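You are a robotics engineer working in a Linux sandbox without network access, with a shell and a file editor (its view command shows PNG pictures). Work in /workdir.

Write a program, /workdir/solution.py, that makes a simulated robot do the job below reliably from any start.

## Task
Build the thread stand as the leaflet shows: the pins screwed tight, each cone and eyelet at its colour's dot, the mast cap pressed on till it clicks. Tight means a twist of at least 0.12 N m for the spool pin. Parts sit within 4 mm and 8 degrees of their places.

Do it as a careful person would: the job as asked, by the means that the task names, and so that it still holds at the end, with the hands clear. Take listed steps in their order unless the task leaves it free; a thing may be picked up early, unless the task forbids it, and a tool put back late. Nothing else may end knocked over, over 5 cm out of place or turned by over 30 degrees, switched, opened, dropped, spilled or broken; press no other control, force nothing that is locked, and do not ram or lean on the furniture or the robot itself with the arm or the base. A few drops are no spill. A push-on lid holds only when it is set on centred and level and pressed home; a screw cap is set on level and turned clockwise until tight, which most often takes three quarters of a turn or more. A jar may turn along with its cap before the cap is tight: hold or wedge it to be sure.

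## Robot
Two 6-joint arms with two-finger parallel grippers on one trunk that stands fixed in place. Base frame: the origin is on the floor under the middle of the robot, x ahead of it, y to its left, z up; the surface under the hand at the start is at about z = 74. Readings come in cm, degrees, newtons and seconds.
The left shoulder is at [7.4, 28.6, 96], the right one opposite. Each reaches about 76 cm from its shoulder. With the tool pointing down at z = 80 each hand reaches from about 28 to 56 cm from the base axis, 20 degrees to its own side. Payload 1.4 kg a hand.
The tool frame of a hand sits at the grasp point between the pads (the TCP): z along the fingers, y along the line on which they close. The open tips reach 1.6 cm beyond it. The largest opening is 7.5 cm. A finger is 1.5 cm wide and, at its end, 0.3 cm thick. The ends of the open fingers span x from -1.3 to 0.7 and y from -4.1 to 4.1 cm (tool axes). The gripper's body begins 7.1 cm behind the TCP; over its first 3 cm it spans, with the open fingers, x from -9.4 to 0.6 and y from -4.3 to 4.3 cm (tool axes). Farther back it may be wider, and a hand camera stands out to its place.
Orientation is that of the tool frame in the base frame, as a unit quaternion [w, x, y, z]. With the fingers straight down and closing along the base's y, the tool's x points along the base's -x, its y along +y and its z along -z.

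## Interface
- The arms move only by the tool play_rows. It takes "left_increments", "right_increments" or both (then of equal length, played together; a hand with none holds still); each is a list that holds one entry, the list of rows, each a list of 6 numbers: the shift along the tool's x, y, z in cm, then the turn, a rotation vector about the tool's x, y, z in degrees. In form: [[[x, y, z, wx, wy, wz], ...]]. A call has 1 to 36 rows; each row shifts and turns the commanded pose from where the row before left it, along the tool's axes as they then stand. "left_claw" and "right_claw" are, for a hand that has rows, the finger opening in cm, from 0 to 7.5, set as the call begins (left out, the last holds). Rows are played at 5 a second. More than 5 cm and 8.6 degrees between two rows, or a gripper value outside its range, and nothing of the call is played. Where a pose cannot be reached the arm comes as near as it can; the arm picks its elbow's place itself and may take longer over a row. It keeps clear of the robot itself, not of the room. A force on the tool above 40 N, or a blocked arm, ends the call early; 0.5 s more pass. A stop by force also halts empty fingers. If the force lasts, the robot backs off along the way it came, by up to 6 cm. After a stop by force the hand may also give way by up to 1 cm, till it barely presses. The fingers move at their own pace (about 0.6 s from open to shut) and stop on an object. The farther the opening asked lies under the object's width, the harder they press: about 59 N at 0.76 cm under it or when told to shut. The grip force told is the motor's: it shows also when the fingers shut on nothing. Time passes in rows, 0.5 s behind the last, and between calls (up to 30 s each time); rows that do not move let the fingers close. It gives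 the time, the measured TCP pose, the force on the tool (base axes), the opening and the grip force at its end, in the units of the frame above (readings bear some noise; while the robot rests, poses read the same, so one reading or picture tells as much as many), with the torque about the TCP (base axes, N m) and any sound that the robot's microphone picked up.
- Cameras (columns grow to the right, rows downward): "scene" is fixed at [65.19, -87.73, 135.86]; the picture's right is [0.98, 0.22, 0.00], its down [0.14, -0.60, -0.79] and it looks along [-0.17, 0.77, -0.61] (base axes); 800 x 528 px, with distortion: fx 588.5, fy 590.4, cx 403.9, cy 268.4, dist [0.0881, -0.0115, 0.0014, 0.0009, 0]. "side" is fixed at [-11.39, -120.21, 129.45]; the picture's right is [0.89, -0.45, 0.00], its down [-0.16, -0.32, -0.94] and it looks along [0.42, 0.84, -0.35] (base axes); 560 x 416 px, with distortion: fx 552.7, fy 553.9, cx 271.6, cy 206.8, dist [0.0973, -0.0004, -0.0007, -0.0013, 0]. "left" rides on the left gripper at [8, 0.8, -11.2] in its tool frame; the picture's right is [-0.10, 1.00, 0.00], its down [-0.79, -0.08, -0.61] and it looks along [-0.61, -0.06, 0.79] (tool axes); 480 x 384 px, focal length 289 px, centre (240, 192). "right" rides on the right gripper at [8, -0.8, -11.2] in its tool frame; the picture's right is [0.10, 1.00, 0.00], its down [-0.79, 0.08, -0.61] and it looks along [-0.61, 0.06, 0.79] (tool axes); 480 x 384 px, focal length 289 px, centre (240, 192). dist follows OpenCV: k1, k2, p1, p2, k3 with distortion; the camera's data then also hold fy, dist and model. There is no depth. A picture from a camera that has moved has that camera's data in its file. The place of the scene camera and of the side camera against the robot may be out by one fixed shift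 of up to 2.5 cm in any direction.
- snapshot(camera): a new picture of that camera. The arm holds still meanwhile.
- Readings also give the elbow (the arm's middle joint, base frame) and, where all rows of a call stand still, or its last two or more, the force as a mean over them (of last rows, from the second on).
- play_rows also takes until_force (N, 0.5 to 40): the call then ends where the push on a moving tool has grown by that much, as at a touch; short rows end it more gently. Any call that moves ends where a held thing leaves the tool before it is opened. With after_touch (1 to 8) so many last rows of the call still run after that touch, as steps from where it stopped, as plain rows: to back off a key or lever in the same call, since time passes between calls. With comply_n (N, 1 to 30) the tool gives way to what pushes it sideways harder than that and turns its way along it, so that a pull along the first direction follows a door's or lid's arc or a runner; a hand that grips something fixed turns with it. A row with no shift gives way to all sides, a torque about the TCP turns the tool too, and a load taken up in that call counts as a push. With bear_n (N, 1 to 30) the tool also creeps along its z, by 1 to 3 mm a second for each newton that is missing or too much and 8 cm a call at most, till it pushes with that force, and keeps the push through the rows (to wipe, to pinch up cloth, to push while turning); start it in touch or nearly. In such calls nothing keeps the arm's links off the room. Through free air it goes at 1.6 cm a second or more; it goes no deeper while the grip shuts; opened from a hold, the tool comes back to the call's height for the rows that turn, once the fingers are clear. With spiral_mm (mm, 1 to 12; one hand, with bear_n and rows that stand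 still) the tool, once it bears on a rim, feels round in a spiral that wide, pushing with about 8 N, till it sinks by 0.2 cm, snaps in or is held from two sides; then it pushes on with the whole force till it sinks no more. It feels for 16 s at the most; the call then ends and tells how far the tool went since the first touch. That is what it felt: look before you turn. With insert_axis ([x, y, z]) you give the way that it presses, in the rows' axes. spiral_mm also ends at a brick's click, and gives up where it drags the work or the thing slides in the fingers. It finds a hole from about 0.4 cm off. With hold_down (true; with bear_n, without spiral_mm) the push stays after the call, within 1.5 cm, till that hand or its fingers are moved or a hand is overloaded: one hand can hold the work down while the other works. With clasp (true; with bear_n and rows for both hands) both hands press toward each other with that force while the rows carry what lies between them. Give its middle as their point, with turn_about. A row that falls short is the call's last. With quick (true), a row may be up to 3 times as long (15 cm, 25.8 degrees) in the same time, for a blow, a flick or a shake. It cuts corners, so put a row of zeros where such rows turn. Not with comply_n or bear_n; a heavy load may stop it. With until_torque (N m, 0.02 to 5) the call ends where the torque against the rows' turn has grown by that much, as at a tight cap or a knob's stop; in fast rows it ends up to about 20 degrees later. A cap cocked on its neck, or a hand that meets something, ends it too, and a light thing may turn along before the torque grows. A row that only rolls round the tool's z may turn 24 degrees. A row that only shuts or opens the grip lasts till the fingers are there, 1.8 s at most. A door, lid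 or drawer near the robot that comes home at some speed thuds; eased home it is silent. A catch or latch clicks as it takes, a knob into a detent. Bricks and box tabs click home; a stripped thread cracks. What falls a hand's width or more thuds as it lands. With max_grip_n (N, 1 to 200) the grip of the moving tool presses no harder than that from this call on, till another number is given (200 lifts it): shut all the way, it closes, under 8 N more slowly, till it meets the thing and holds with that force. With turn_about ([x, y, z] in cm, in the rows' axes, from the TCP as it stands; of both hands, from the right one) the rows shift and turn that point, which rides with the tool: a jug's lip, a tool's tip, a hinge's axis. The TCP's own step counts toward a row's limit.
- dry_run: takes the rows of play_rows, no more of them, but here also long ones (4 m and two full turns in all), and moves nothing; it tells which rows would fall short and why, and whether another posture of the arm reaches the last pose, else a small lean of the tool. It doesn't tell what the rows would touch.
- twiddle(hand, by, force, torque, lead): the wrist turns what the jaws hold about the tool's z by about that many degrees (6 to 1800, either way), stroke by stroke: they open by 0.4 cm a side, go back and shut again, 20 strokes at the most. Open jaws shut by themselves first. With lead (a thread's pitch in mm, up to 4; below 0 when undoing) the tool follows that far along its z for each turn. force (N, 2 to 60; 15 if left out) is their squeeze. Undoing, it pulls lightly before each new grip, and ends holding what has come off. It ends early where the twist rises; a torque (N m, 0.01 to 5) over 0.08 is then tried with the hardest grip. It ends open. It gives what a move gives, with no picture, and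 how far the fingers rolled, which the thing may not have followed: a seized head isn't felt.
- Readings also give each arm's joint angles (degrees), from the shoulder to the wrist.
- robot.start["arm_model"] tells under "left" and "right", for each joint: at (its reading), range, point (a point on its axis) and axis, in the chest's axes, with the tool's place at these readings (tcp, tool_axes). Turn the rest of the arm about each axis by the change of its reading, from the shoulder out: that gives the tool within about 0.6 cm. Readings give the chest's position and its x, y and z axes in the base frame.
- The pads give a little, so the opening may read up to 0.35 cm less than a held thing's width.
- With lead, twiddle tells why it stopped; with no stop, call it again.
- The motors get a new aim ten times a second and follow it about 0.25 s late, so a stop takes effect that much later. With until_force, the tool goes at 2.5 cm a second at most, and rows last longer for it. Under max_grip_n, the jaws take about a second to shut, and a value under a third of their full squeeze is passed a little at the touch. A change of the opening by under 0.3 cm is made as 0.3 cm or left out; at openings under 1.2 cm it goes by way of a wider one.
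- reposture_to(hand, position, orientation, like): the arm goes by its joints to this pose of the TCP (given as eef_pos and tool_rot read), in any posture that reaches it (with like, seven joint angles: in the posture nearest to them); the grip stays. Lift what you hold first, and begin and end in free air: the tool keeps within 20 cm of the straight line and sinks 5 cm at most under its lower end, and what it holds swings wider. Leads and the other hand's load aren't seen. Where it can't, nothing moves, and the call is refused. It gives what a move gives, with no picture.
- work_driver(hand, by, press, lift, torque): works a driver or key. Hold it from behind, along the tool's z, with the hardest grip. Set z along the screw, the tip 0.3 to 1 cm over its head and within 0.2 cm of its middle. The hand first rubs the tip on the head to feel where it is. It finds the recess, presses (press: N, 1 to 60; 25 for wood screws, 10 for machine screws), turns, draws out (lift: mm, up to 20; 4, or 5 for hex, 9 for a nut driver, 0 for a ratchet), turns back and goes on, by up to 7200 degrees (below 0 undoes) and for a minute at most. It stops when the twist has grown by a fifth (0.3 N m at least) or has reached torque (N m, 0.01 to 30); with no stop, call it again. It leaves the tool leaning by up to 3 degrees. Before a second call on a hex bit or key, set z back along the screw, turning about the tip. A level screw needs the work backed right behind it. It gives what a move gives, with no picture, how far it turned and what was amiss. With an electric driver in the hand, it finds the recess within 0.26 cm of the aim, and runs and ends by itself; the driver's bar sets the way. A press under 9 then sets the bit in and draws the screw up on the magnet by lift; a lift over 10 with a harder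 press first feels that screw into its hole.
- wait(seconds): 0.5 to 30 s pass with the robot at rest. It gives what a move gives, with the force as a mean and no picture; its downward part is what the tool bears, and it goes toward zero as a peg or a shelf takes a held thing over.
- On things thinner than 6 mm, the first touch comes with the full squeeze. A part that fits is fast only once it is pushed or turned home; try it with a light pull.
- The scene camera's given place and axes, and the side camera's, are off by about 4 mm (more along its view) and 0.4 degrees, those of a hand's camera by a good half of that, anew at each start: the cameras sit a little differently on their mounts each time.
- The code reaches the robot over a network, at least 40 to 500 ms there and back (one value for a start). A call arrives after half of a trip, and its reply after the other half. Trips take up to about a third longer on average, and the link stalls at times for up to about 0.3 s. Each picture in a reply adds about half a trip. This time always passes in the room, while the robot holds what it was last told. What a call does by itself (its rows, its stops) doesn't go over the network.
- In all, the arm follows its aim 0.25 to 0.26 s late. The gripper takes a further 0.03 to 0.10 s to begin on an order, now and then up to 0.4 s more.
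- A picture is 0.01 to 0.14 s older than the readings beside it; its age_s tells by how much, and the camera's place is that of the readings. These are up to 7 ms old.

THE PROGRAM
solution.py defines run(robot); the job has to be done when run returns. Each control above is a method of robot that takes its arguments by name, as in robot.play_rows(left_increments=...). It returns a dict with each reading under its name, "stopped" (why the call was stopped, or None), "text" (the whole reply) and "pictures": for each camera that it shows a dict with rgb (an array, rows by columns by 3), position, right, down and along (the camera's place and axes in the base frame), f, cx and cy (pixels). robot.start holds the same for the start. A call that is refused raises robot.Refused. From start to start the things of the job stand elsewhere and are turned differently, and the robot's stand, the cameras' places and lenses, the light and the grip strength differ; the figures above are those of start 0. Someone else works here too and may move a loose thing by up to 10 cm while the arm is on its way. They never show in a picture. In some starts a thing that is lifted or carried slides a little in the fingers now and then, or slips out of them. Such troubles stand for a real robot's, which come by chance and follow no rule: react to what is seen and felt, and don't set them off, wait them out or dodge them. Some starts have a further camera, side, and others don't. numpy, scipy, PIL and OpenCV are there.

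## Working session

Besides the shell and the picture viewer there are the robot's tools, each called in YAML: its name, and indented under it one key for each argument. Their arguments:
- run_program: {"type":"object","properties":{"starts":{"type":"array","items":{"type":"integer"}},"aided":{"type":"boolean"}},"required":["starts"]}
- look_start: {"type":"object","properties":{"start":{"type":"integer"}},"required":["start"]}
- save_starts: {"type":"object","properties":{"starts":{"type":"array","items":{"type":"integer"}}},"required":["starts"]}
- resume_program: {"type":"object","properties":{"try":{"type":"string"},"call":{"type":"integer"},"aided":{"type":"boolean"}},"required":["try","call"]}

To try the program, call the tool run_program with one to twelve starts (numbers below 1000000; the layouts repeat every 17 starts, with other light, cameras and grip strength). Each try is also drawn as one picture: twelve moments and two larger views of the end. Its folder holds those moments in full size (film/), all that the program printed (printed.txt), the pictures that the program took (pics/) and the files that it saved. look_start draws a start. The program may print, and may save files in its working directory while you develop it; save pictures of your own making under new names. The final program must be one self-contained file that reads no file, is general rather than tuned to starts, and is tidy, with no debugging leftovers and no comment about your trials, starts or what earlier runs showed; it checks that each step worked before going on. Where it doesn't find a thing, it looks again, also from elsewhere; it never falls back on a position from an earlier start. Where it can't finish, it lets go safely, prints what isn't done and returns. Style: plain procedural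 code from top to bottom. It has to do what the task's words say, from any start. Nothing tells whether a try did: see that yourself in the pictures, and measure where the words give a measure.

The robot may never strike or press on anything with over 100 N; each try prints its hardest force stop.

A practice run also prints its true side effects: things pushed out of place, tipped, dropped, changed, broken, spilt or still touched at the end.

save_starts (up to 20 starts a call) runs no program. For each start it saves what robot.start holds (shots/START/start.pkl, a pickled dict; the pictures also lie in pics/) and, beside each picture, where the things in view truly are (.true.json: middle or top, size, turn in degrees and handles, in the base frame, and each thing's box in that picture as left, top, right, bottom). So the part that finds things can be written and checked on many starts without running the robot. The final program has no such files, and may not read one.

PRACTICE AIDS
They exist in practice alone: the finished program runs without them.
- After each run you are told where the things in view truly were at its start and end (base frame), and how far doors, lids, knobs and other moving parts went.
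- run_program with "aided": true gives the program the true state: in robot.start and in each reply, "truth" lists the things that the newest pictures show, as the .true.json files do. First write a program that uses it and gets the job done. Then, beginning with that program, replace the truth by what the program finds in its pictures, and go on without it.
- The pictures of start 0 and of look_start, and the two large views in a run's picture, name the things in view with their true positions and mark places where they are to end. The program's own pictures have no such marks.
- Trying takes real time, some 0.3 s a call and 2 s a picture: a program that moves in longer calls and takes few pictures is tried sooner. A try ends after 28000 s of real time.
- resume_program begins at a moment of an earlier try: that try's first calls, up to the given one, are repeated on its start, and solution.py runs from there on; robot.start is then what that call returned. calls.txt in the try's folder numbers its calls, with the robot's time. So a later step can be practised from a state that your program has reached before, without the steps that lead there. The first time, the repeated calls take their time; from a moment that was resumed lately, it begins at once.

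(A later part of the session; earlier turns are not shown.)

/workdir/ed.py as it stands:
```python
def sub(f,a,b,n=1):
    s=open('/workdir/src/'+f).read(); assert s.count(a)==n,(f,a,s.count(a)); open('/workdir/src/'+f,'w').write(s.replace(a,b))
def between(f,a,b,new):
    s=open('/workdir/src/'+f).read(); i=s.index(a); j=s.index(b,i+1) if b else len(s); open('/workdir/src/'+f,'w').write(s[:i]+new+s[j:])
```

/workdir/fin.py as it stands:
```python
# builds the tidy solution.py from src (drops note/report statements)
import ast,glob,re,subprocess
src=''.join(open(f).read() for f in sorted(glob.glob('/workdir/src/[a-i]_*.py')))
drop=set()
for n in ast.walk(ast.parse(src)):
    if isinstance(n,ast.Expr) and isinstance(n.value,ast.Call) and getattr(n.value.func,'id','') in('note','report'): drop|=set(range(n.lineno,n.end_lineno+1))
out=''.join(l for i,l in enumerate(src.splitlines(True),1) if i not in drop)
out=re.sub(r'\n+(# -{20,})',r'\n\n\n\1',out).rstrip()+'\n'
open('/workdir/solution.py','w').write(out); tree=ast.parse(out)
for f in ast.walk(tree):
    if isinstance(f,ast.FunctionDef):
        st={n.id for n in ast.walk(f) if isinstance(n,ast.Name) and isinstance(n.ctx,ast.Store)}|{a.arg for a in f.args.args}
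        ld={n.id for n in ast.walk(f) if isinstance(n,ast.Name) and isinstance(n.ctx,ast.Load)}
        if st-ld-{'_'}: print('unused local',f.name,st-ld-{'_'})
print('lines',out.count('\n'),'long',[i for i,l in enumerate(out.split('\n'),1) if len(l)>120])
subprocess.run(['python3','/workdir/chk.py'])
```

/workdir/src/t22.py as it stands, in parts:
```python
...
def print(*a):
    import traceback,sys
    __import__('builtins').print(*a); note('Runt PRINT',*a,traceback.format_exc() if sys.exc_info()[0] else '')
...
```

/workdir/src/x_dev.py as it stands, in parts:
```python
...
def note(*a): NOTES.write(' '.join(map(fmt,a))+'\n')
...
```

```bash
cd /workdir && sed -n 1,380p src/h_do.py
```

```text
# ---------------------------------------------------------------- looking for a part again

UP_THE_PIN = np.array([(x, y, z) for x in (-.5, 0, .5) for y in (-.5, 0, .5) for z in np.arange(0, 7, .3)])


def survey(hand, shift=(0, 0, 0)):
    """Pictures of the hand's half of the table."""
    return [watch(hand, np.array([x, y * SIDE[hand], TABLE]) + shift, distance, tilt)
            for x, y, tilt, distance in ((32, 45, -3, 36), (44, 38, 8, 38), (58, 54, 24, 42), (66, 33, 26, 42),
                                         (64, 8, 26, 42), (46, 6, 10, 38), (31, -4, -6, 36), (32, 22, -6, 36))]


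def watch(hand, target, distance, tilt, aside=0):
    """A picture of a place, taken as nearly as wished as the arm and the room allow."""
    options = [(aim(hand, target, distance + d, .6 * bearing(hand, target) + aside + a, tilt + t),
                abs(d) / 2 + abs(a) / 10 + abs(t) / 3)
               for d in (-6, 0, 6, 12) for a in (-30, 0, 30) for t in range(-12, 49, 6)]
    poses = np.array([T for T, _ in options])
    costs = np.array([cost for _, cost in options]) + .3 * awkwardness(hand, poses)
    body, points = hand_body(0), obstacles()
    for i in np.argsort(costs)[:np.isfinite(costs).sum()]:
        if over_table(poses[i], body) > 15 and gaps(hand, joints_for(hand, poses[i]), body, points).min() > 2.5:
            travel(hand, poses[i], claw=0)
            break
    return look(hand)


def look_down_on(hand, p, distance, aside=0):
    return watch(hand, p, distance, np.clip(radius(hand, p) - 32, -5, 40), aside)


def views_around(p):
    hands = [hand for hand in SIDE if p[1] * SIDE[hand] > -8]
    return [look_down_on(hand, p, 34, aside)
            for hand in hands for aside in ((0,), (-30, 30))[len(hands) == 1]]


def without(view, parts):
    """A view in which the edges of the base and of the given parts are wiped out."""
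    known = np.zeros(view['mask'].shape, np.uint8)
    for u, v in marks(view, BASE, inv(view['eye']) @ state['base']['pose'])[1].astype(int):
        cv2.circle(known, (u, v), 4, 1, -1)
    for p in parts:
        known |= silhouette(view, SHAPES[p['kind']], inv(view['eye']) @ p['pose'], 3)
    steel = (known == 0) & ~silhouette(view, BASE, inv(view['eye']) @ state['base']['pose'], 4)
    return dict(view, directions=edge_directions(view) * (known == 0)[..., None], grey=greyness(view) * steel)


def off_plate(points):
    """How far points lie, in plan, outside the base's plate."""
    return norm(np.maximum(abs(apply(inv(state['base']['pose']), points)[..., :2]) - [14.4, 4.13], 0)) - 2


def supported(part):
    """How well a part rests on the base's plate, or on its edge, without floating or sinking in: from 0 to 1."""
    points = points_of([part])[:-1]
    over = points[off_plate(points) < 0, 2] - TABLE - 1.6
    return np.clip(1.6 - 2 * abs(over.min(initial=9)), 0, 1)


def caught(views, kind, about, tilts, places):
    """The likeliest way in which a part is caught askew, with the point of its axis at about on one of the places."""
    middle = places.mean(0)
    views = best_views(views, middle + (4 - about) * Z, 4) or views[:1]
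    leaning = [pose(middle, rot(Z, a) @ rot(X, tilt)) @ pose(-about * Z)
               for tilt in tilts for a in np.linspace(0, 360, int(4 + 32 * np.sin(np.radians(tilt))), endpoint=False)]
    scores = np.array([rating([on_edges(view, SHAPES[kind], T, places - middle) for view in views]) for T in leaning])
    found = [locate(views, SHAPES[kind], shifted(leaning[k], places[scores[k].argmax()] - middle),
                    [.5, .5, .4, 5, 5, 5])[0] for k in np.argsort(-scores.max(1))[:4]]
    return max((dict(kind=kind, pose=P, score=.85 * likeness(views, kind, P), hanging=True) for P in found),
               key=lambda part: part['score'])


def caught_cone(views, colour):
    """The likeliest way in which a cone leans on the stand, sought where the views show most of its colour."""
    space = GRID[::2, ::2][off_plate(GRID[::2, ::2]) < 6][:, None] + np.outer(np.arange(2, 14), Z)
    share = sum(paint_at(view, colour, space) for view in views) / (sum(in_sight(view, space) for view in views) + 1)
    middle = space[share >= .8 * share.max()].mean(0)
    return caught(views, 'cone', 5.5, range(0, 100, 9), middle + .5 * (np.argwhere(np.ones((9, 9, 9))) - 4))


def strays(kind, views, allowed, others):
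    """Parts of a kind that the views may show on the allowed cells: on the table, on the base's plate or its edge."""
    wiped, to_plate = [without(view, others) for view in views], off_plate(GRID)
    if kind == 'guide':
        return [p for tilt in TILTS[kind] for p in find_guide(wiped, allowed & (to_plate >= .3), tilt)]
    bare, rests = bare_table(views, state['bare']), rests_of(kind, 3)
    taken = cv2.dilate((~bare).astype(np.uint8), np.ones((3, 3))) > 0
    found = candidates(wiped, kind, rests, allowed & taken & (to_plate >= .3), 14)
    for p in found if kind == 'pin' else []:
        p['score'] *= standing_free(p, others + [state['base']], bare)
    lying = [rest for rest in rests if abs(rest[2, 2]) < .5 and SKINS[kind][:, 2].max() > 7]
    leaning = [pose(R=rot(np.cross(rest[:3, 2], Z), tip)) @ rest for rest in lying for tip in (-11, 11)]
    raised_up = (candidates(wiped, kind, rests, allowed & (to_plate < 2.5), 6, 1.6)
                 + candidates(wiped, kind, leaning, allowed & (to_plate > 0) & (to_plate < 5), 6, .85))
    return found + [dict(p, score=.85 * p['score'] * supported(p)) for p in raised_up]


def cap_pose(views, middle):
    """How a cap lies whose middle is known."""
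    views = best_views(views, middle, 3)
    ways = [locate(views, CAP, shifted(rest, middle - .9 * Z), [.3, .3, .05, 0, 0, 8 * (abs(rest[2, 2]) < .5)], .5)
            for rest in rests_of('cap', 3)]
    return max(ways, key=lambda way: way[1] * right_way_round(views, way[0]))[0]


def spot(part, views, allowed, least):
    """Finds a part on the allowed cells, in the rack or caught on a pin. Tells whether it is seen well enough."""
    kind, others = part['kind'], [p for p in state['parts'] if p is not part and p is not state['base']]
    top = (state['table'] | state['bare']) & WITHIN_REACH
    found = strays(kind, views, (allowed | (kind == 'guide')) & top & (distance_map(points_of(others)) > .5), others)
    for p in found:
        on_top = top[distance_map(points_of([p])) < .6].mean()
        p['score'] *= (np.mean(apart(p, others) < .7) < .3) * on_top ** (1 if kind in ('cone', 'holder') else 3)
    for rack in find_rack(views, allowed & top)[:1] if kind in IN_RACK else []:
        P = rack['pose'] @ IN_RACK[kind]
        found.append(dict(kind=kind, pose=P, rack=rack['pose'],
                          score=1.3 * likeness(best_views(views, P[:3, 3], 6), kind, P)))
    if kind in SLIDES_FROM:
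        found += [caught(views, kind, 0, range(0, 43, 7), apply(state['base']['pose'], at) + UP_THE_PIN)
                  for at in SEATS[kind] if built('pin', at) and not built(kind, at)]
    if kind == 'cone':
        found.append(caught_cone(views, part['colour']))
    for p in found:
        if 'colour' in part:
            p['score'] *= min(1, 2 * painted(views, kind, p['pose'], part['colour']))
        p['score'] *= .6 ** sum(norm(centre(p) - place) < 1 for place in part.get('missed', []))
        p['score'] *= .75 if part['pose'].any() and norm((centre(p) - centre(part))[:2]) > 16 else 1
    best = max(found, key=lambda p: p['score'], default=dict(score=0))
    note('spot', kind, [(centre(p).round(1).tolist(), round(float(p['pose'][2, 2]), 1), round(float(p['score']), 2)) for p in sorted(found, key=lambda p: -p['score'])[:3]])
    if best['score'] < least:
        return False
    part.update(pose=cap_pose(views, centre(best)) if kind == 'cap' else best['pose'],
                spotted=True, racked='rack' in best, hanging='hanging' in best)
    if part['racked'] and not loose('rack'):
        state['parts'].append(dict(kind='rack', racked=True))
    for p in state['parts']:
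        if part['racked'] and p.get('racked'):
            p['pose'] = best['rack'] @ IN_RACK.get(p['kind'], np.eye(4))
    return True


def seek(part):
    """Looks for a part that is not where it was thought to be: near by, and then everywhere."""
    views = views_around(centre(part)) if part['pose'].any() else []
    if views and spot(part, views, norm((GRID - centre(part))[..., :2]) < 18, .28):
        return
    for shift in ((0, 0, 0), (5, -8, 0)):
        views += [view for hand in SIDE for view in survey(hand, shift)]
        if spot(part, views, WITHIN_REACH, .16):
            return
    raise RuntimeError(f"the {part['kind']} can't be found")


def stand(target=None):
    """The shape of what is built, in the base's frame. With a target, all else only hides things."""
    return sum((posed(SHAPES[p['kind']], p['seat'], target is None or p is target)
                for p in state['parts'] if 'seat' in p), [])


def fix(part, seat):
    part.update(seat=seat, pose=state['base']['pose'] @ seat)


def move_stand(B):
    state['base']['pose'] = upright(*B[:2, 3], heading(B[:, 0]))
    for part in [p for p in state['parts'] if 'seat' in p]:
        fix(part, part['seat'])


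def see_stand(view, guess, search, in_front=()):
    return locate([view], stand() + list(in_front), guess, np.array([.5, .5, .15, .3, .3, 1.3]) * search, search)


def find_stand():
    """Measures anew where the base stands."""
    guess = state['base']['pose']
    for attempt in range(3):
        views = views_around(guess[:3, 3]) if attempt < 2 else survey('left') + survey('right')
        guess = (attempt and find_base(views) or [guess])[0]
        seen = [see_stand(view, guess, 2.5) for view in best_views(views, guess[:3, 3], 3)]
        seen = [see_stand(view, B, 1) for view, (B, _) in zip(best_views(views, guess[:3, 3], 3), seen)]
        note('stand', [(untwist(inv(guess) @ B).round(2).tolist(), round(float(m), 2)) for B, m in seen])
        seen = [B for B, match in seen if match > .6]
        if seen:
            return move_stand(np.mean(seen, 0))
    raise RuntimeError("the base can't be found")


# ---------------------------------------------------------------- handling parts

def let_go(part, rise):
    hand = part['hand']
    grip(hand, max(part['grasp']['across'], width(hand)) + 1.4)
    del part['held']
    state['told'][hand] = read_pose(hand)
    lift(hand, rise)


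def dropped(part):
    """Tells whether the hand has lost its part; if so, the part is looked for."""
    if holding(part):
        return False
    below = here(part['hand']) @ part['held']
    note('DROPPED', part['kind'], below[:3, 3], F(part['hand']))
    part['pose'] = shifted(below, (TABLE - below[2, 3]) * Z)
    let_go(part, 7)
    seek(part)
    return True


def look_again(part):
    """Looks for a part that is not where the hand came for it."""
    part.setdefault('missed', []).append(centre(part))
    find_stand() if part['kind'] == 'base' else seek(part)


def reach_down(move):
    """Looks at a part from above and lowers the open hand round it. Tells whether it was where expected."""
    part, hand, g = move['part'], move['hand'], move['grasp']
    kind, G = part['kind'], move['turn'] @ g['pose']
    above = shifted(part['pose'] @ G, rise_over(kind, part['pose'], part['pose'] @ G) * Z)
    _, down, along = apply(inv(above @ state['mount'][hand]), part['pose'][:3, 3])
    views = [] if down > -.55 * along or kind == 'base' else [look_down_on(hand, centre(part), 26)]
    travel(hand, above, claw=g['opening'])
    views.append(look(hand))
    if kind == 'pin' and off_plate(points_of([part])).min() < 4:          # a nut doesn't show against the plate
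        views = [dict(without(view, []), least_nut=.3) for view in views]
    turn = dict(base=2, guide=6).get(kind, 6 * (part['pose'][2, 2] < .9))
    P = locate(views, SHAPES[kind], part['pose'], [.6, .6, .12, 0, 0, turn], 2)[0]
    note('take', kind, hand, len(views), untwist(inv(part['pose']) @ P)[[0, 1, 2, 4, 5]], likeness(views, kind, P))
    off = norm((P - part['pose'])[:2, 3])
    faint = part.pop('spotted', False) and off < .6 and (kind == 'pin' or part.get('missed'))
    if likeness(views, kind, P) < (.2 if faint else .3) or part.get('racked') and off > 1.2:
        look_again(part)
        return False
    part['pose'] = shifted(P, (part['pose'] - P)[2, 3] * Z)
    if off > 1.2 or not np.isfinite(awkwardness(hand, P @ G)):
        return False
    T = P @ G
    if straight(hand, shifted(T, 1.8 * Z), step=1.5, until_force=20):
        settle(hand, shifted(T, 1.8 * Z), .1)
        straight(hand, shifted(T, -.2 * Z * (g['across'] < 1)), step=.7)
    if height_over(hand, T) > 1:
        note('BLOCKED on the way down', height_over(hand, T))
        lift(hand, 6)
        look_again(part)
        return False
    held = inv(here(hand)) @ P @ move['turn']
    part.update(hand=hand, grasp=g, held=shifted(held, -(held @ g['pose'])[1, 3] * Y), missed=[], racked=False)
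    note(' down', (here(hand) - T)[:3, 3], F(hand))
    return True


def take(move):
    """Picks a part up. Tells whether that worked; if not, the part's place has been looked up anew."""
    if not reach_down(move):
        return False
    squeeze(move['hand'], SQUEEZE[move['part']['kind']])
    if holding(move['part']):
        lift(move['hand'], 8 if move['part'].pop('hanging', False) else 4.5)
    return not dropped(move['part'])


def look_in_hand(part):
    """Measures how a part lies in the hand, where it may have slid or pivoted. Gives the picture."""
    view, C, kind = look(part['hand']), tool_in_camera(part['hand']), part['kind']
    shape, T = (HELD_GUIDE if kind == 'guide' else SHAPES[kind]), view['eye'] @ C
    axis = part['held'][:3, 2] * [1, 0, 1] / norm(part['held'][::2, 2])
    A = pose(R=np.c_[np.cross(Y, axis), Y, axis])

    def refine(held):
        x, match, _ = fit([(view, shape, lambda x: C @ A @ twist(x) @ inv(A) @ held)],
                          [.25, .08, .15, 1.5, 3, 1.5], 5)
        return match, A @ twist(x) @ inv(A) @ held

    match, held = refine(part['held'])
    if match < .65:
        slides = np.array([(x, 0, z) for x in np.arange(-1.6, 1.7, .1) for z in np.arange(-1.6, 1.7, .1)])
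        pivoted = [twist([0, 0, 0, 0, a, 0]) @ part['held'] for a in range(-40, 41, 4)]
        scores = np.array([rating([on_edges(view, shape, T @ H, slides @ T[:3, :3].T)]) for H in pivoted])
        scores *= 1 - .05 * norm(slides) ** 2
        others = [refine(shifted(pivoted[k], slides[scores[k].argmax()])) for k in np.argsort(-scores.max(1))[:4]]
        other = max(others, key=lambda option: option[0])
        if other[0] > max(match + .15, .6):
            match, held = other
    note(' held', untwist(held @ inv(part['held'])), match)
    if match > .3:
        part['held'] = held
    return view


def fits_at(part, T):
    """Whether the hand that holds a part can stand at T."""
    hand = part['hand']
    return (np.isfinite(awkwardness(hand, T))
            and gaps(hand, joints_for(hand, T), hand_body(width(hand)), obstacles(part)).min() > -.2)


def set_down(move):
    part, hand, P = move['part'], move['hand'], move['place']
    T = P @ move['grasp']['pose']
    travel(hand, shifted(T, 3.5 * Z), part)
    if not dropped(part):
        look_in_hand(part)
        if fits_at(part, P @ inv(part['held'])):
            T = P @ inv(part['held'])
        T = shifted(T, (points_of([dict(part, pose=P)])[:-1, 2].min()
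                        - apply(T @ part['held'], SKINS[part['kind']])[:, 2].min()) * Z)
        straight(hand, shifted(T, 1.5 * Z), step=1)
        straight(hand, shifted(T, -.2 * Z), step=.5)
        note(' set', (here(hand) - T)[:3, 3], F(hand))
        straight(hand, shifted(T, (here(hand) - T)[2, 3] * Z))
        part['pose'] = upright(*P[:2, 3], heading(P[:, 0])) if P[2, 2] > .5 else P
        let_go(part, rise_over(part['kind'], P, T))


def loose(*kinds):
    return [p for p in state['parts'] if p['kind'] in kinds and 'seat' not in p]


def put_aside(parts, keep_off=np.zeros((0, 3)), by=0):
    """Moves the first of the parts that can be moved to a free place, clear by so much of the points keep_off."""
    for part in parts:
        move = plan_move(part, shunned=distance_map(np.r_[keep_off, [[0, 0, 0]]]) < by)
        if move['cost'] < np.inf:
            note('aside', part['kind'], move['cost'], centre(part), move['place'][:3, 3])
            if 'held' in part or take(move):
                set_down(move)
            return
    raise RuntimeError('there is no room to work')


def clear_round(parts):
    """Puts aside the nearest neighbour of some parts that can't be got at."""
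    near = sorted((p for p in loose(*MOVABLE) if p is not parts[0]), key=lambda p: apart(p, parts).min())
    put_aside([p for p in near if apart(p, parts).min() < 12], points_of(parts)[:-1], 12)


def fetch(parts, seat, rise, hold=None):
    """Gets one of the parts into a hand in a way that suits its seat, and tells the move that is left.

    Gives None if the base has to make room first.
    """
    doubtful = list(parts)
    for _ in range(16):
        move = min((plan_move(part, seat, rise, hold) for part in parts), key=lambda m: m['cost'])
        if move['cost'] == np.inf:
            if doubtful:
                seek(doubtful.pop())
            elif any(draw_base_from(part) for part in parts):
                return None
            else:
                clear_round([parts[0], dict(parts[0], pose=seat)])
            continue
        note('move', move['cost'], move['last'], centre(move['part']).round(), move['place'][:3, 3].round(), round(np.degrees(np.arccos(-move['grasp']['pose'][2, 2]))))
        if take(move):
            if move['last']:
                return move
            set_down(move)
    raise RuntimeError(f"the {parts[0]['kind']} could not be picked up")


# ---------------------------------------------------------------- shifting the base

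def overreach(B):
    """By how much a stud or the guide's seat lies beyond the reach at which it can be worked on with ease."""
    seat, shifts = B @ pose(SEATS['guide'][0]), np.arange(-12, 8, .5)
    outward = rot(Z, bearing(min(SIDE, key=lambda hand: radius(hand, seat[:3, 3])), seat[:3, 3]))[:, 0]
    reached = np.isfinite(hold_costs('guide', seat, np.outer(shifts, outward), ENTRIES['guide'][1]).min((1, 2)))
    return max(np.min([radius(hand, apply(B, STUDS)) for hand in SIDE], 0).max() - 61,
               3.5 - shifts[reached].max(initial=-12))


def best_pull(ways, beside):
    """The best hand, grasp and one of its ways in which to draw the base, and the parts that are in that way."""
    base, B, best = state['base'], state['base']['pose'], (np.inf,)
    things = [(p, points_of([p])[:-1]) for p in loose(*SHAPES) if p is not beside]
```

```bash
cd /workdir && sed -n 380,740p src/h_do.py
```

```text
    things = [(p, points_of([p])[:-1]) for p in loose(*SHAPES) if p is not beside]
    things.append((dict(kind=None), state['strange']))
    costs = hold_costs('base', B, rise=3)[0, :, 0]
    close_by = points_of([p for p in state['parts'] if 'seat' in p and p is not base or p is beside])
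    for k in np.flatnonzero(np.isfinite(costs)):
        hand, g = holds_of('base')[k]
        costs[k] += crowding(hand, B @ g['pose'], 9, g['body'], close_by)
    for k in np.argsort(costs)[:min(14, np.isfinite(costs).sum())]:
        hand, g = holds_of('base')[k]
        for way in ways[hand]:
            aside = wrap(heading(-way) - bearing(hand, apply(B, SOCKET)))
            stages = [shifted(B, share * way) for share in (0, .5, 1)]
            swept = cKDTree(np.concatenate([apply(P, SKINS['base'])[:, :2] for P in stages]))
            postures = [joints_for(hand, P @ g['pose']) for P in stages]
            in_way = [p for p, points in things if len(points) and (
                swept.query(points[:, :2])[0].min() < 2.2
                or min(gaps(hand, q, g['body'], points)[:-1].min() for q in postures) < 1)]
            cost = (costs[k] + awkwardness(hand, stages[2] @ g['pose']) + abs(aside) / 20 + 1.5 * overreach(stages[2])
                    + sum(2 if p['kind'] in MOVABLE else np.inf for p in in_way))
            if cost < best[0]:
                best = cost, hand, g, way, in_way
    return best


def pull_base(ways, beside=None):
    """Clears the best of the ways, or draws the base along it, eased off the table by its socket.

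    Tells whether any of the ways will do.
    """
    base = state['base']
    cost, *pull = best_pull(ways, beside)
    if cost == np.inf:
        return False
    hand, g, way, in_way = pull
    note('pull', cost, hand, g['across'], way, [p['kind'] for p in in_way], overreach(base['pose']))
    if in_way:
        length = (max(overreach(base['pose']), 0) + 9) / norm(way)
        put_aside(in_way, np.concatenate([points_of([base]) + share * way for share in np.linspace(0, length, 4)]), 1)
    elif reach_down(dict(part=base, hand=hand, grasp=g, turn=np.eye(4))):
        T = here(hand)
        squeeze(hand, SQUEEZE['base'])
        if holding(base) and straight(hand, shifted(T, 2.4 * Z), step=.6):
            note(' lifted', (here(hand) - T)[:3, 3], F(hand))
            straight(hand, shifted(T, way + 2.4 * Z), step=.5)
        note(' pulled', (here(hand) - T)[:3, 3], F(hand))
        if holding(base):
            straight(hand, shifted(T, (here(hand) - T)[:3, 3] * [1, 1, 0]), step=.5)
            base['pose'] = shifted(base['pose'], (here(hand) - T)[:3, 3] * [1, 1, 0])
        let_go(base, 5)
        find_stand()
        report(base)
    return True


def draw_base(allowance):
    """Draws the base toward an arm till all of it is within reach."""
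    for _ in range(40):
        socket, excess = apply(state['base']['pose'], SOCKET), overreach(state['base']['pose'])
        ways = {hand: [-rot(Z, bearing(hand, socket) + aside)[:, 0] * min(excess + 2.5, 7) for aside in (-20, 0, 20)]
                for hand in SIDE}
        if excess <= allowance or not pull_base(ways):
            return


def draw_base_from(part):
    """Works at drawing the base aside, if it is what keeps the hands from a part. Tells whether it did."""
    B, points = state['base']['pose'], points_of([part])[:-1]
    fitted = points_of([p for p in state['parts'] if 'seat' in p])[:-1]
    if built('tube', SOCKET) or off_plate(centre(part)) < 0 or can_take(part, np.r_[fitted, state['strange']]):
        return False
    ways = [way for way in 7 * rot(Z, np.arange(0, 360, 20))[:, :, 0]
            if off_plate(np.r_[points - way / 3, points - way]).min() >= min(off_plate(points).min(), 2)
            and state['table'][distance_map(fitted + way) < 1].mean() > .97 and overreach(shifted(B, way)) < .5
            and can_take(part, np.r_[fitted + .85 * way, fitted + way, state['strange']])]
    return pull_base(dict.fromkeys(SIDE, ways), part)


# ---------------------------------------------------------------- screwing

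def best_stroke(seat, *but):
    """The worth, the hand, the grasp and the headings, clockwise, with which a nut is best turned at its seat."""
    headings, points, best = np.arange(175, -180, -5), obstacles(*but), (-np.inf,)
    for hand in SIDE:
        for g in NUT_GRASPS:
            poses = pose(seat[:3, 3] + .3 * Z, rot(Z, headings)) @ g['pose']
            cost = np.maximum(awkwardness(hand, poses), awkwardness(hand, shifted(poses, Z)))
            entry, postures = cost + awkwardness(hand, shifted(poses, 3 * Z)), joints_for(hand, poses)
            bent = postures[:, 2] > min(41, postures[cost < 7, 2].max(initial=0) - 12)    # a straight arm is too stiff
            fine = [easy and gaps(hand, q, g['body'], points).min() > .5
                    for q, easy in zip(postures, bent & (cost < 7))]
            for run in np.split(np.arange(len(headings)), np.flatnonzero(np.diff(fine)) + 1):
                worth = min(5 * (len(run) - 1), 190) - 20 * g['cost'] - 10 * np.mean(cost[run])
                starts = run[:max(3, len(run) - 18)]
                if fine[run[0]] and len(run) > 10 and worth > best[0] and entry[starts].min() < np.inf:
                    best = worth, hand, g, *headings[[run[0], starts[entry[starts].argmin()], run[-1]]]
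    return best


def free_stroke(seat, *but):
    """The best hand, grasp and headings for a nut, once the loose parts that hinder all of them are put aside."""
    for _ in range(4):
        _, *stroke = best_stroke(seat, *but)
        if stroke:
            return stroke
        clear_round([dict(kind='pin', pose=seat)])
    raise RuntimeError('a stud is out of reach')


def arc(hand, axis, G, start, end, step=7.5):
    """The path of a tool that holds a thing by G and turns it about an upright axis."""
    headings = np.linspace(start, end, int(abs(end - start) / step) + 2)[1:]
    return list(joints_for(hand, pose(axis, rot(Z, headings)) @ G))


def start_thread(part, T, last):
    """Sets the nut on its stud and turns it. Tells whether a light pull then fails to lift it."""
    hand, P, G = part['hand'], T @ part['held'], inv(part['held'])
    start = heading(P[:, 0])
    end = max(last, start - 110)
    straight(hand, shifted(T, .1 * Z), step=.5)
    note(' on', (here(hand) - T)[:3, 3], F(hand))
    play(hand, arc(hand, P[:3, 3] + .2 * Z, G, start, end))
    low = here(hand)
    note(' turn', (here(hand) @ inv(G) - P)[:3, 3], F(hand))
    straight(hand, shifted(told(hand), 1.7 * Z), step=.4)
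    note(' pull', (here(hand) @ inv(G) - P)[:3, 3], F(hand))
    if (here(hand) - low)[2, 3] + .045 * state['reply'][hand + '_wrist_force'][2] < .38:    # it pulls back
        straight(hand, shifted(told(hand), -1.35 * Z), step=.4)
        return True
    play(hand, arc(hand, P[:3, 3] + 2.2 * Z, G, end, start))
    return False


def turn_nut(part, seat, first, easy, last):
    """Turns a started nut stroke by stroke, till the twist rises and the fingers slip, or they go astray."""
    hand, g, felt = part['hand'], part['grasp'], part['felt']
    axis, G = seat.copy(), g['pose']
    stops = np.linspace(first, last, int(np.ceil((first - last) / 60)) + 1)
    limit = max(part['turned'] + 500, 2650)

    def at_nut():
        return axis + max(.55 - part['turned'] / 3600, 0) * Z           # the thread's pitch is a millimetre

    def swing_back(to):
        grip(hand, g['opening'])
        state['told'][hand] = read_pose(hand)
        now = first + 20 - (first + 20 - heading((here(hand) @ inv(G))[:, 0])) % 360
        play(hand, arc(hand, at_nut(), G, now, to, 16), quick=True)

    def turn(start, end):
        if not (holding(part) and play(hand, arc(hand, at_nut(), G, start, end)) and holding(part)):
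            return False
        part['turned'] += start - end
        felt.append(state['reply'][hand + '_wrist_torque'][2])
        if part['turned'] > 1650:
            rises = np.sort(felt)[::-1] - np.median(felt[:25])
            part['slack'] = not (rises[9] > .095 or rises[3] > .13 or rises[1] > .13 and rises[0] > .2)
        across = here(hand)[:3, 1] * [1, 1, 0]
        axis[:] += .3 * across * (across @ ((here(hand) @ inv(G))[:3, 3] - axis)) * (start - end > 20)
        return part['slack'] and part['turned'] < limit and norm(axis - seat) < .45

    going = True
    while going:
        swing_back(first)
        settle(hand, pose(at_nut(), rot(Z, first)) @ G, .1)
        squeeze(hand, SQUEEZE['pin'])
        halts = np.sort(np.r_[stops, stops[1:] + 12])[::-1] if part['turned'] + first - last > 1750 else stops
        going = all(turn(start, end) for start, end in zip(halts, halts[1:]))
    note(' felt', part['turned'], axis - seat, (100 * np.array(felt)).round().astype(int).tolist(), F(hand))
    swing_back(easy)


def turn_on(part):
    """Takes a fresh look at a pin that is started but slack, grips it anew and turns it on."""
    find_stand()
    draw_base(1.5)
    hand, g, *stroke = free_stroke(part['pose'], part)
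    note('stroke again', hand, g['cost'] * 15, *stroke)
    seat = part['pose'][:3, 3]
    T = pose(seat, rot(Z, stroke[1])) @ g['pose']
    travel(hand, shifted(T, rise_over('pin', part['pose'], T) * Z), claw=g['opening'])
    straight(hand, shifted(T, 3 * Z), step=1.5)
    shift = seen_shift(look(hand), state['base'], seat)
    straight(hand, shifted(T, shift + 2.6 * Z), step=.7)
    straight(hand, shifted(T, shift + .6 * Z), step=.7)
    part.update(hand=hand, grasp=g, held=inv(g['pose']))
    turn_nut(part, seat + shift, *stroke)
    let_go(part, rise_over('pin', part['pose'], T))


# ---------------------------------------------------------------- fitting parts

# Aims round the place that the picture shows: along the camera's view, in which it tells least, across, and turned.
TRIES = ((0, 0, 0), (0, 0, 0), (-.16, 0, 0), (.16, 0, 0), (-.32, 0, 0), (.32, 0, 0), (0, .14, 0), (0, -.14, 0),
         (.08, 0, 8), (.08, 0, -8), (-.08, 0, 8), (-.08, 0, -8), (-.16, .15, 0), (.16, -.15, 0), (-.16, -.15, 0),
         (.16, .15, 0), (-.48, 0, 0), (.48, 0, 0), (0, 0, 15), (0, 0, -15))


def seen_shift(view, target, point, part=None):
    """How far from where it is thought to be a picture shows a point of the target, past the part in the hand."""
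    B = state['base']['pose']
    T = inv(B) @ true_tool(view['hand'], view['q'])
    in_front = posed(SHAPES[part['kind']], T @ part['held'], False) if part else []
    seen, match = see_stand(view, B, 1, in_front)
    seen = seen if match > .35 else B
    closer, fine = locate([view], stand(target) + in_front, seen, [.15, .15, .1, 0, 0, 0], reaches=(5, 4, 2.5, 1.5))
    note(' target', apply(seen @ inv(B), point) - point, match, apply(closer @ inv(B), point) - point, fine)
    return apply((closer if fine > .4 else seen) @ inv(B), point) - point


def line_up(part, target, P):
    """The tool's pose that puts a held part at P, as seen from just above. None if the part has slid too far."""
    hand, (entry, rise, _) = part['hand'], ENTRIES[part['kind']]
    for _ in range(3):
        view = look_in_hand(part)
        T = shifted(P, seen_shift(view, target, P[:3, 3] + entry * Z, part)) @ inv(part['held'])
        if not fits_at(part, T) or part['kind'] == 'cap' and T[2, 2] > -.55:
            return None
        off = untwist(inv(here(hand)) @ shifted(T, rise * Z))
        if norm(off[:3]) < .7 and norm(off[3:]) < 4:
            break
        straight(hand, shifted(T, rise * Z), step=1)
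    return T


def slide_down(hand, T, levels):
    """Lowers the tool level by level over T; tells the last level that it reached before anything held it up."""
    reached = np.inf
    for z in levels:
        straight(hand, shifted(T, z * Z), step=.4)
        if height_over(hand, T) > max(z, 0) + .65:
            note('  BLOCKED', z, (here(hand) - T)[:3, 3], height_over(hand, T), F(hand)[:14])
            break
        reached = z
    return reached


def press_home(hand, T):
    """Pushes straight down at T, harder and harder. Tells whether a click was heard."""
    for _ in range(30):
        if state['clicked'] or state['reply'][hand + '_wrist_force'][2] > 34:
            break
        lower = joints_for(hand, shifted(T, (height_over(hand, T) - .4) * Z))
        if not play(hand, [inverse(hand, state['told'][hand]) + .8 * (lower - loaded_joints(hand))]):
            break
        note('  press', (true_tool(hand, loaded_joints(hand)) - T)[:3, 3], F(hand)[:14])
    return state['clicked']


def engage(part, target, P, stroke):
    """Tries a held part on its target till it goes on. Gives the tool's pose at the seat, or None."""
    hand, kind = part['hand'], part['kind']
    entry, rise, levels = ENTRIES[kind]
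    for along, across, turn in TRIES:
        T = line_up(part, target, P @ upright(0, 0, turn, 0)) if holding(part) else None
        if T is None:
            if turn:
                continue
            break
        T = shifted(T, along * np.cross(T[:3, 1], Z) + across * T[:3, 1])
        straight(hand, shifted(T, (entry + .45) * Z), step=.5)
        settle(hand, shifted(T, (entry + .45) * Z), .08)
        state['clicked'] = False
        if kind == 'pin':
            home = start_thread(part, T, stroke[-1])
        else:
            home = slide_down(hand, T, levels) <= SLIDES_FROM.get(kind, 0) and (kind != 'cap' or press_home(hand, T))
        if home and holding(part):
            return T
        straight(hand, shifted(T, rise * Z), step=.7)


def put_on(parts, target, place):
    """Tries to fit one of the parts on the target, at a place on the base."""
    kind = parts[0]['kind']
    seat, rise, hold, stroke = state['base']['pose'] @ pose(place), ENTRIES[kind][1], None, None
    if kind == 'pin':
        found = free_stroke(seat)
        hold, stroke = found[:2], found[2:]
        note('stroke', hold[0], hold[1]['cost'] * 15, *stroke)
    move = fetch(parts, seat, rise, hold)
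    if not move:
        return
    part, hand = move['part'], move['hand']
    P = pose(seat[:3, 3], rot(Z, stroke[1])) if stroke else move['place']
    travel(hand, shifted(P, rise * Z) @ inv(part['held']), part)
    T = engage(part, target, P, stroke)
    if T is None and (holding(part) or kind not in SLIDES_FROM or norm((here(hand) @ part['held'] - P)[:2, 3]) > 1):
        if not dropped(part):
            put_aside([part])
        find_stand()
        return
    if stroke:
        part.update(slack=True, turned=0, felt=[])
        turn_nut(part, (T @ part['held'])[:3, 3], *stroke)
    elif T is not None:
        straight(hand, shifted(T, max(height_over(hand, T) - .1, 0) * Z), step=.7)
    let_go(part, rise_over(kind, P, P @ inv(part['held'])))
    fix(part, pose(place))
    for rounds_left in range(8, -1, -1) if stroke else []:
        if not sits(part, []):
            return recover(part)
        if not (part['slack'] and rounds_left):
            break
        turn_on(part)


# ---------------------------------------------------------------- checking

def in_place(part, view, B):
    """Whether a picture that has the base at B shows a part in its seat."""
    kind, seat = part['kind'], B @ part['seat']
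    P, match = locate([view], stand(part), B, [.15, .15, .4, 0, 0, 0])
    note('  in', kind, in_sight(view, [apply(seat, SKINS[kind])]).mean(), match, (P - B)[2, 3])
    return (in_sight(view, [apply(seat, SKINS[kind])]).mean() > .5 and abs(P - B)[2, 3] < .4
            and match > (.35 if kind in ('pin', 'holder', 'guide') else .5)
            and (kind != 'cone' or painted([view], kind, seat, part['colour']) > .3))


def sits(part, sights):
    """Whether a part sits in its place. Where the sights don't show that, more are added to them.

    Each new one also tells whether the base has stayed where it was.
    """
    if any(in_place(part, *sight) for sight in sights):
        return True
    for aside in (0, 30, -30):
        p, B = centre(part), state['base']['pose']
        view = watch(part['hand'], (p + B[:3, 3]) / 2 if p[2] < 90 else p - 4 * Z, 32,
                     np.clip(radius(part['hand'], p) - 27, 15, 40), aside)
        seen, match = see_stand(view, B, 1)
        note(' sits', untwist(inv(B) @ seen)[[0, 1, 2, 5]], match)
        if match < .45 or norm((seen - B)[:2, 3]) > .6:
            find_stand()
        elif match > .7 and abs(heading((inv(B) @ seen)[:, 0])) > .6:
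            move_stand(seen)
        sights.append((view, seen))
        if in_place(part, view, seen):
            return True
    return False


def recover(part):
    """Finds a part that is not in its seat."""
    note('MISSING', part['kind'], part.get('colour'))
    del part['seat']
    part['slack'] = False
    seek(part)


def check_stand():
    """Looks whether the uppermost part at each place is in its seat, and finds those that are not."""
    sights = []
    for place in np.r_[[SOCKET], STUDS]:
        for kind in reversed(list(SEATS)[1:]):
            part = built(kind, place)
            if part and sits(part, sights):
                break
            if part:
                recover(part)
```

```bash
cd /workdir && python3 - <<'E'
from ed import *
sub('h_do.py',"""    note('DROPPED', part['kind'], below[:3, 3], F(part['hand']))
""","""    note('DROPPED', part['kind'], below[:3, 3], F(part['hand']))
    print(f"The {part['kind']} is not in the hand; looking for it.")
""")
sub('h_do.py',"""    note('MISSING', part['kind'], part.get('colour'))
""","""    note('MISSING', part['kind'], part.get('colour'))
    print(f"The {part['kind']} is not in its seat; looking for it.")
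""")
E
python3 fin.py && grep -n "looking for it" -B3 -A3 solution.py | head -30 && timeout 500 python3 smoke.py 036_start50 42 2>&1 | tail -8; rm -rf old/src14; cp -r src old/src14; cp solution.py old/final14.py; df -h /workdir | tail -1; free -m | head -2
```

```text
undefined: {}
unused: ['run']
lines 2155 long []
1509-    if holding(part):
1510-        return False
1511-    below = here(part['hand']) @ part['held']
1512:    print(f"The {part['kind']} is not in the hand; looking for it.")
1513-    part['pose'] = shifted(below, (TABLE - below[2, 3]) * Z)
1514-    let_go(part, 7)
1515-    seek(part)
--
2004-
2005-def recover(part):
2006-    """Finds a part that is not in its seat."""
2007:    print(f"The {part['kind']} is not in its seat; looking for it.")
2008-    del part['seat']
2009-    part['slack'] = False
2010-    seek(part)
The pin is not in the hand; looking for it.
smoke ok 67

/dev/vda        252G  5.6G   76G   7% /
               total        used        free      shared  buff/cache   available
Mem:            3984         352        3495          13         379        3632
```

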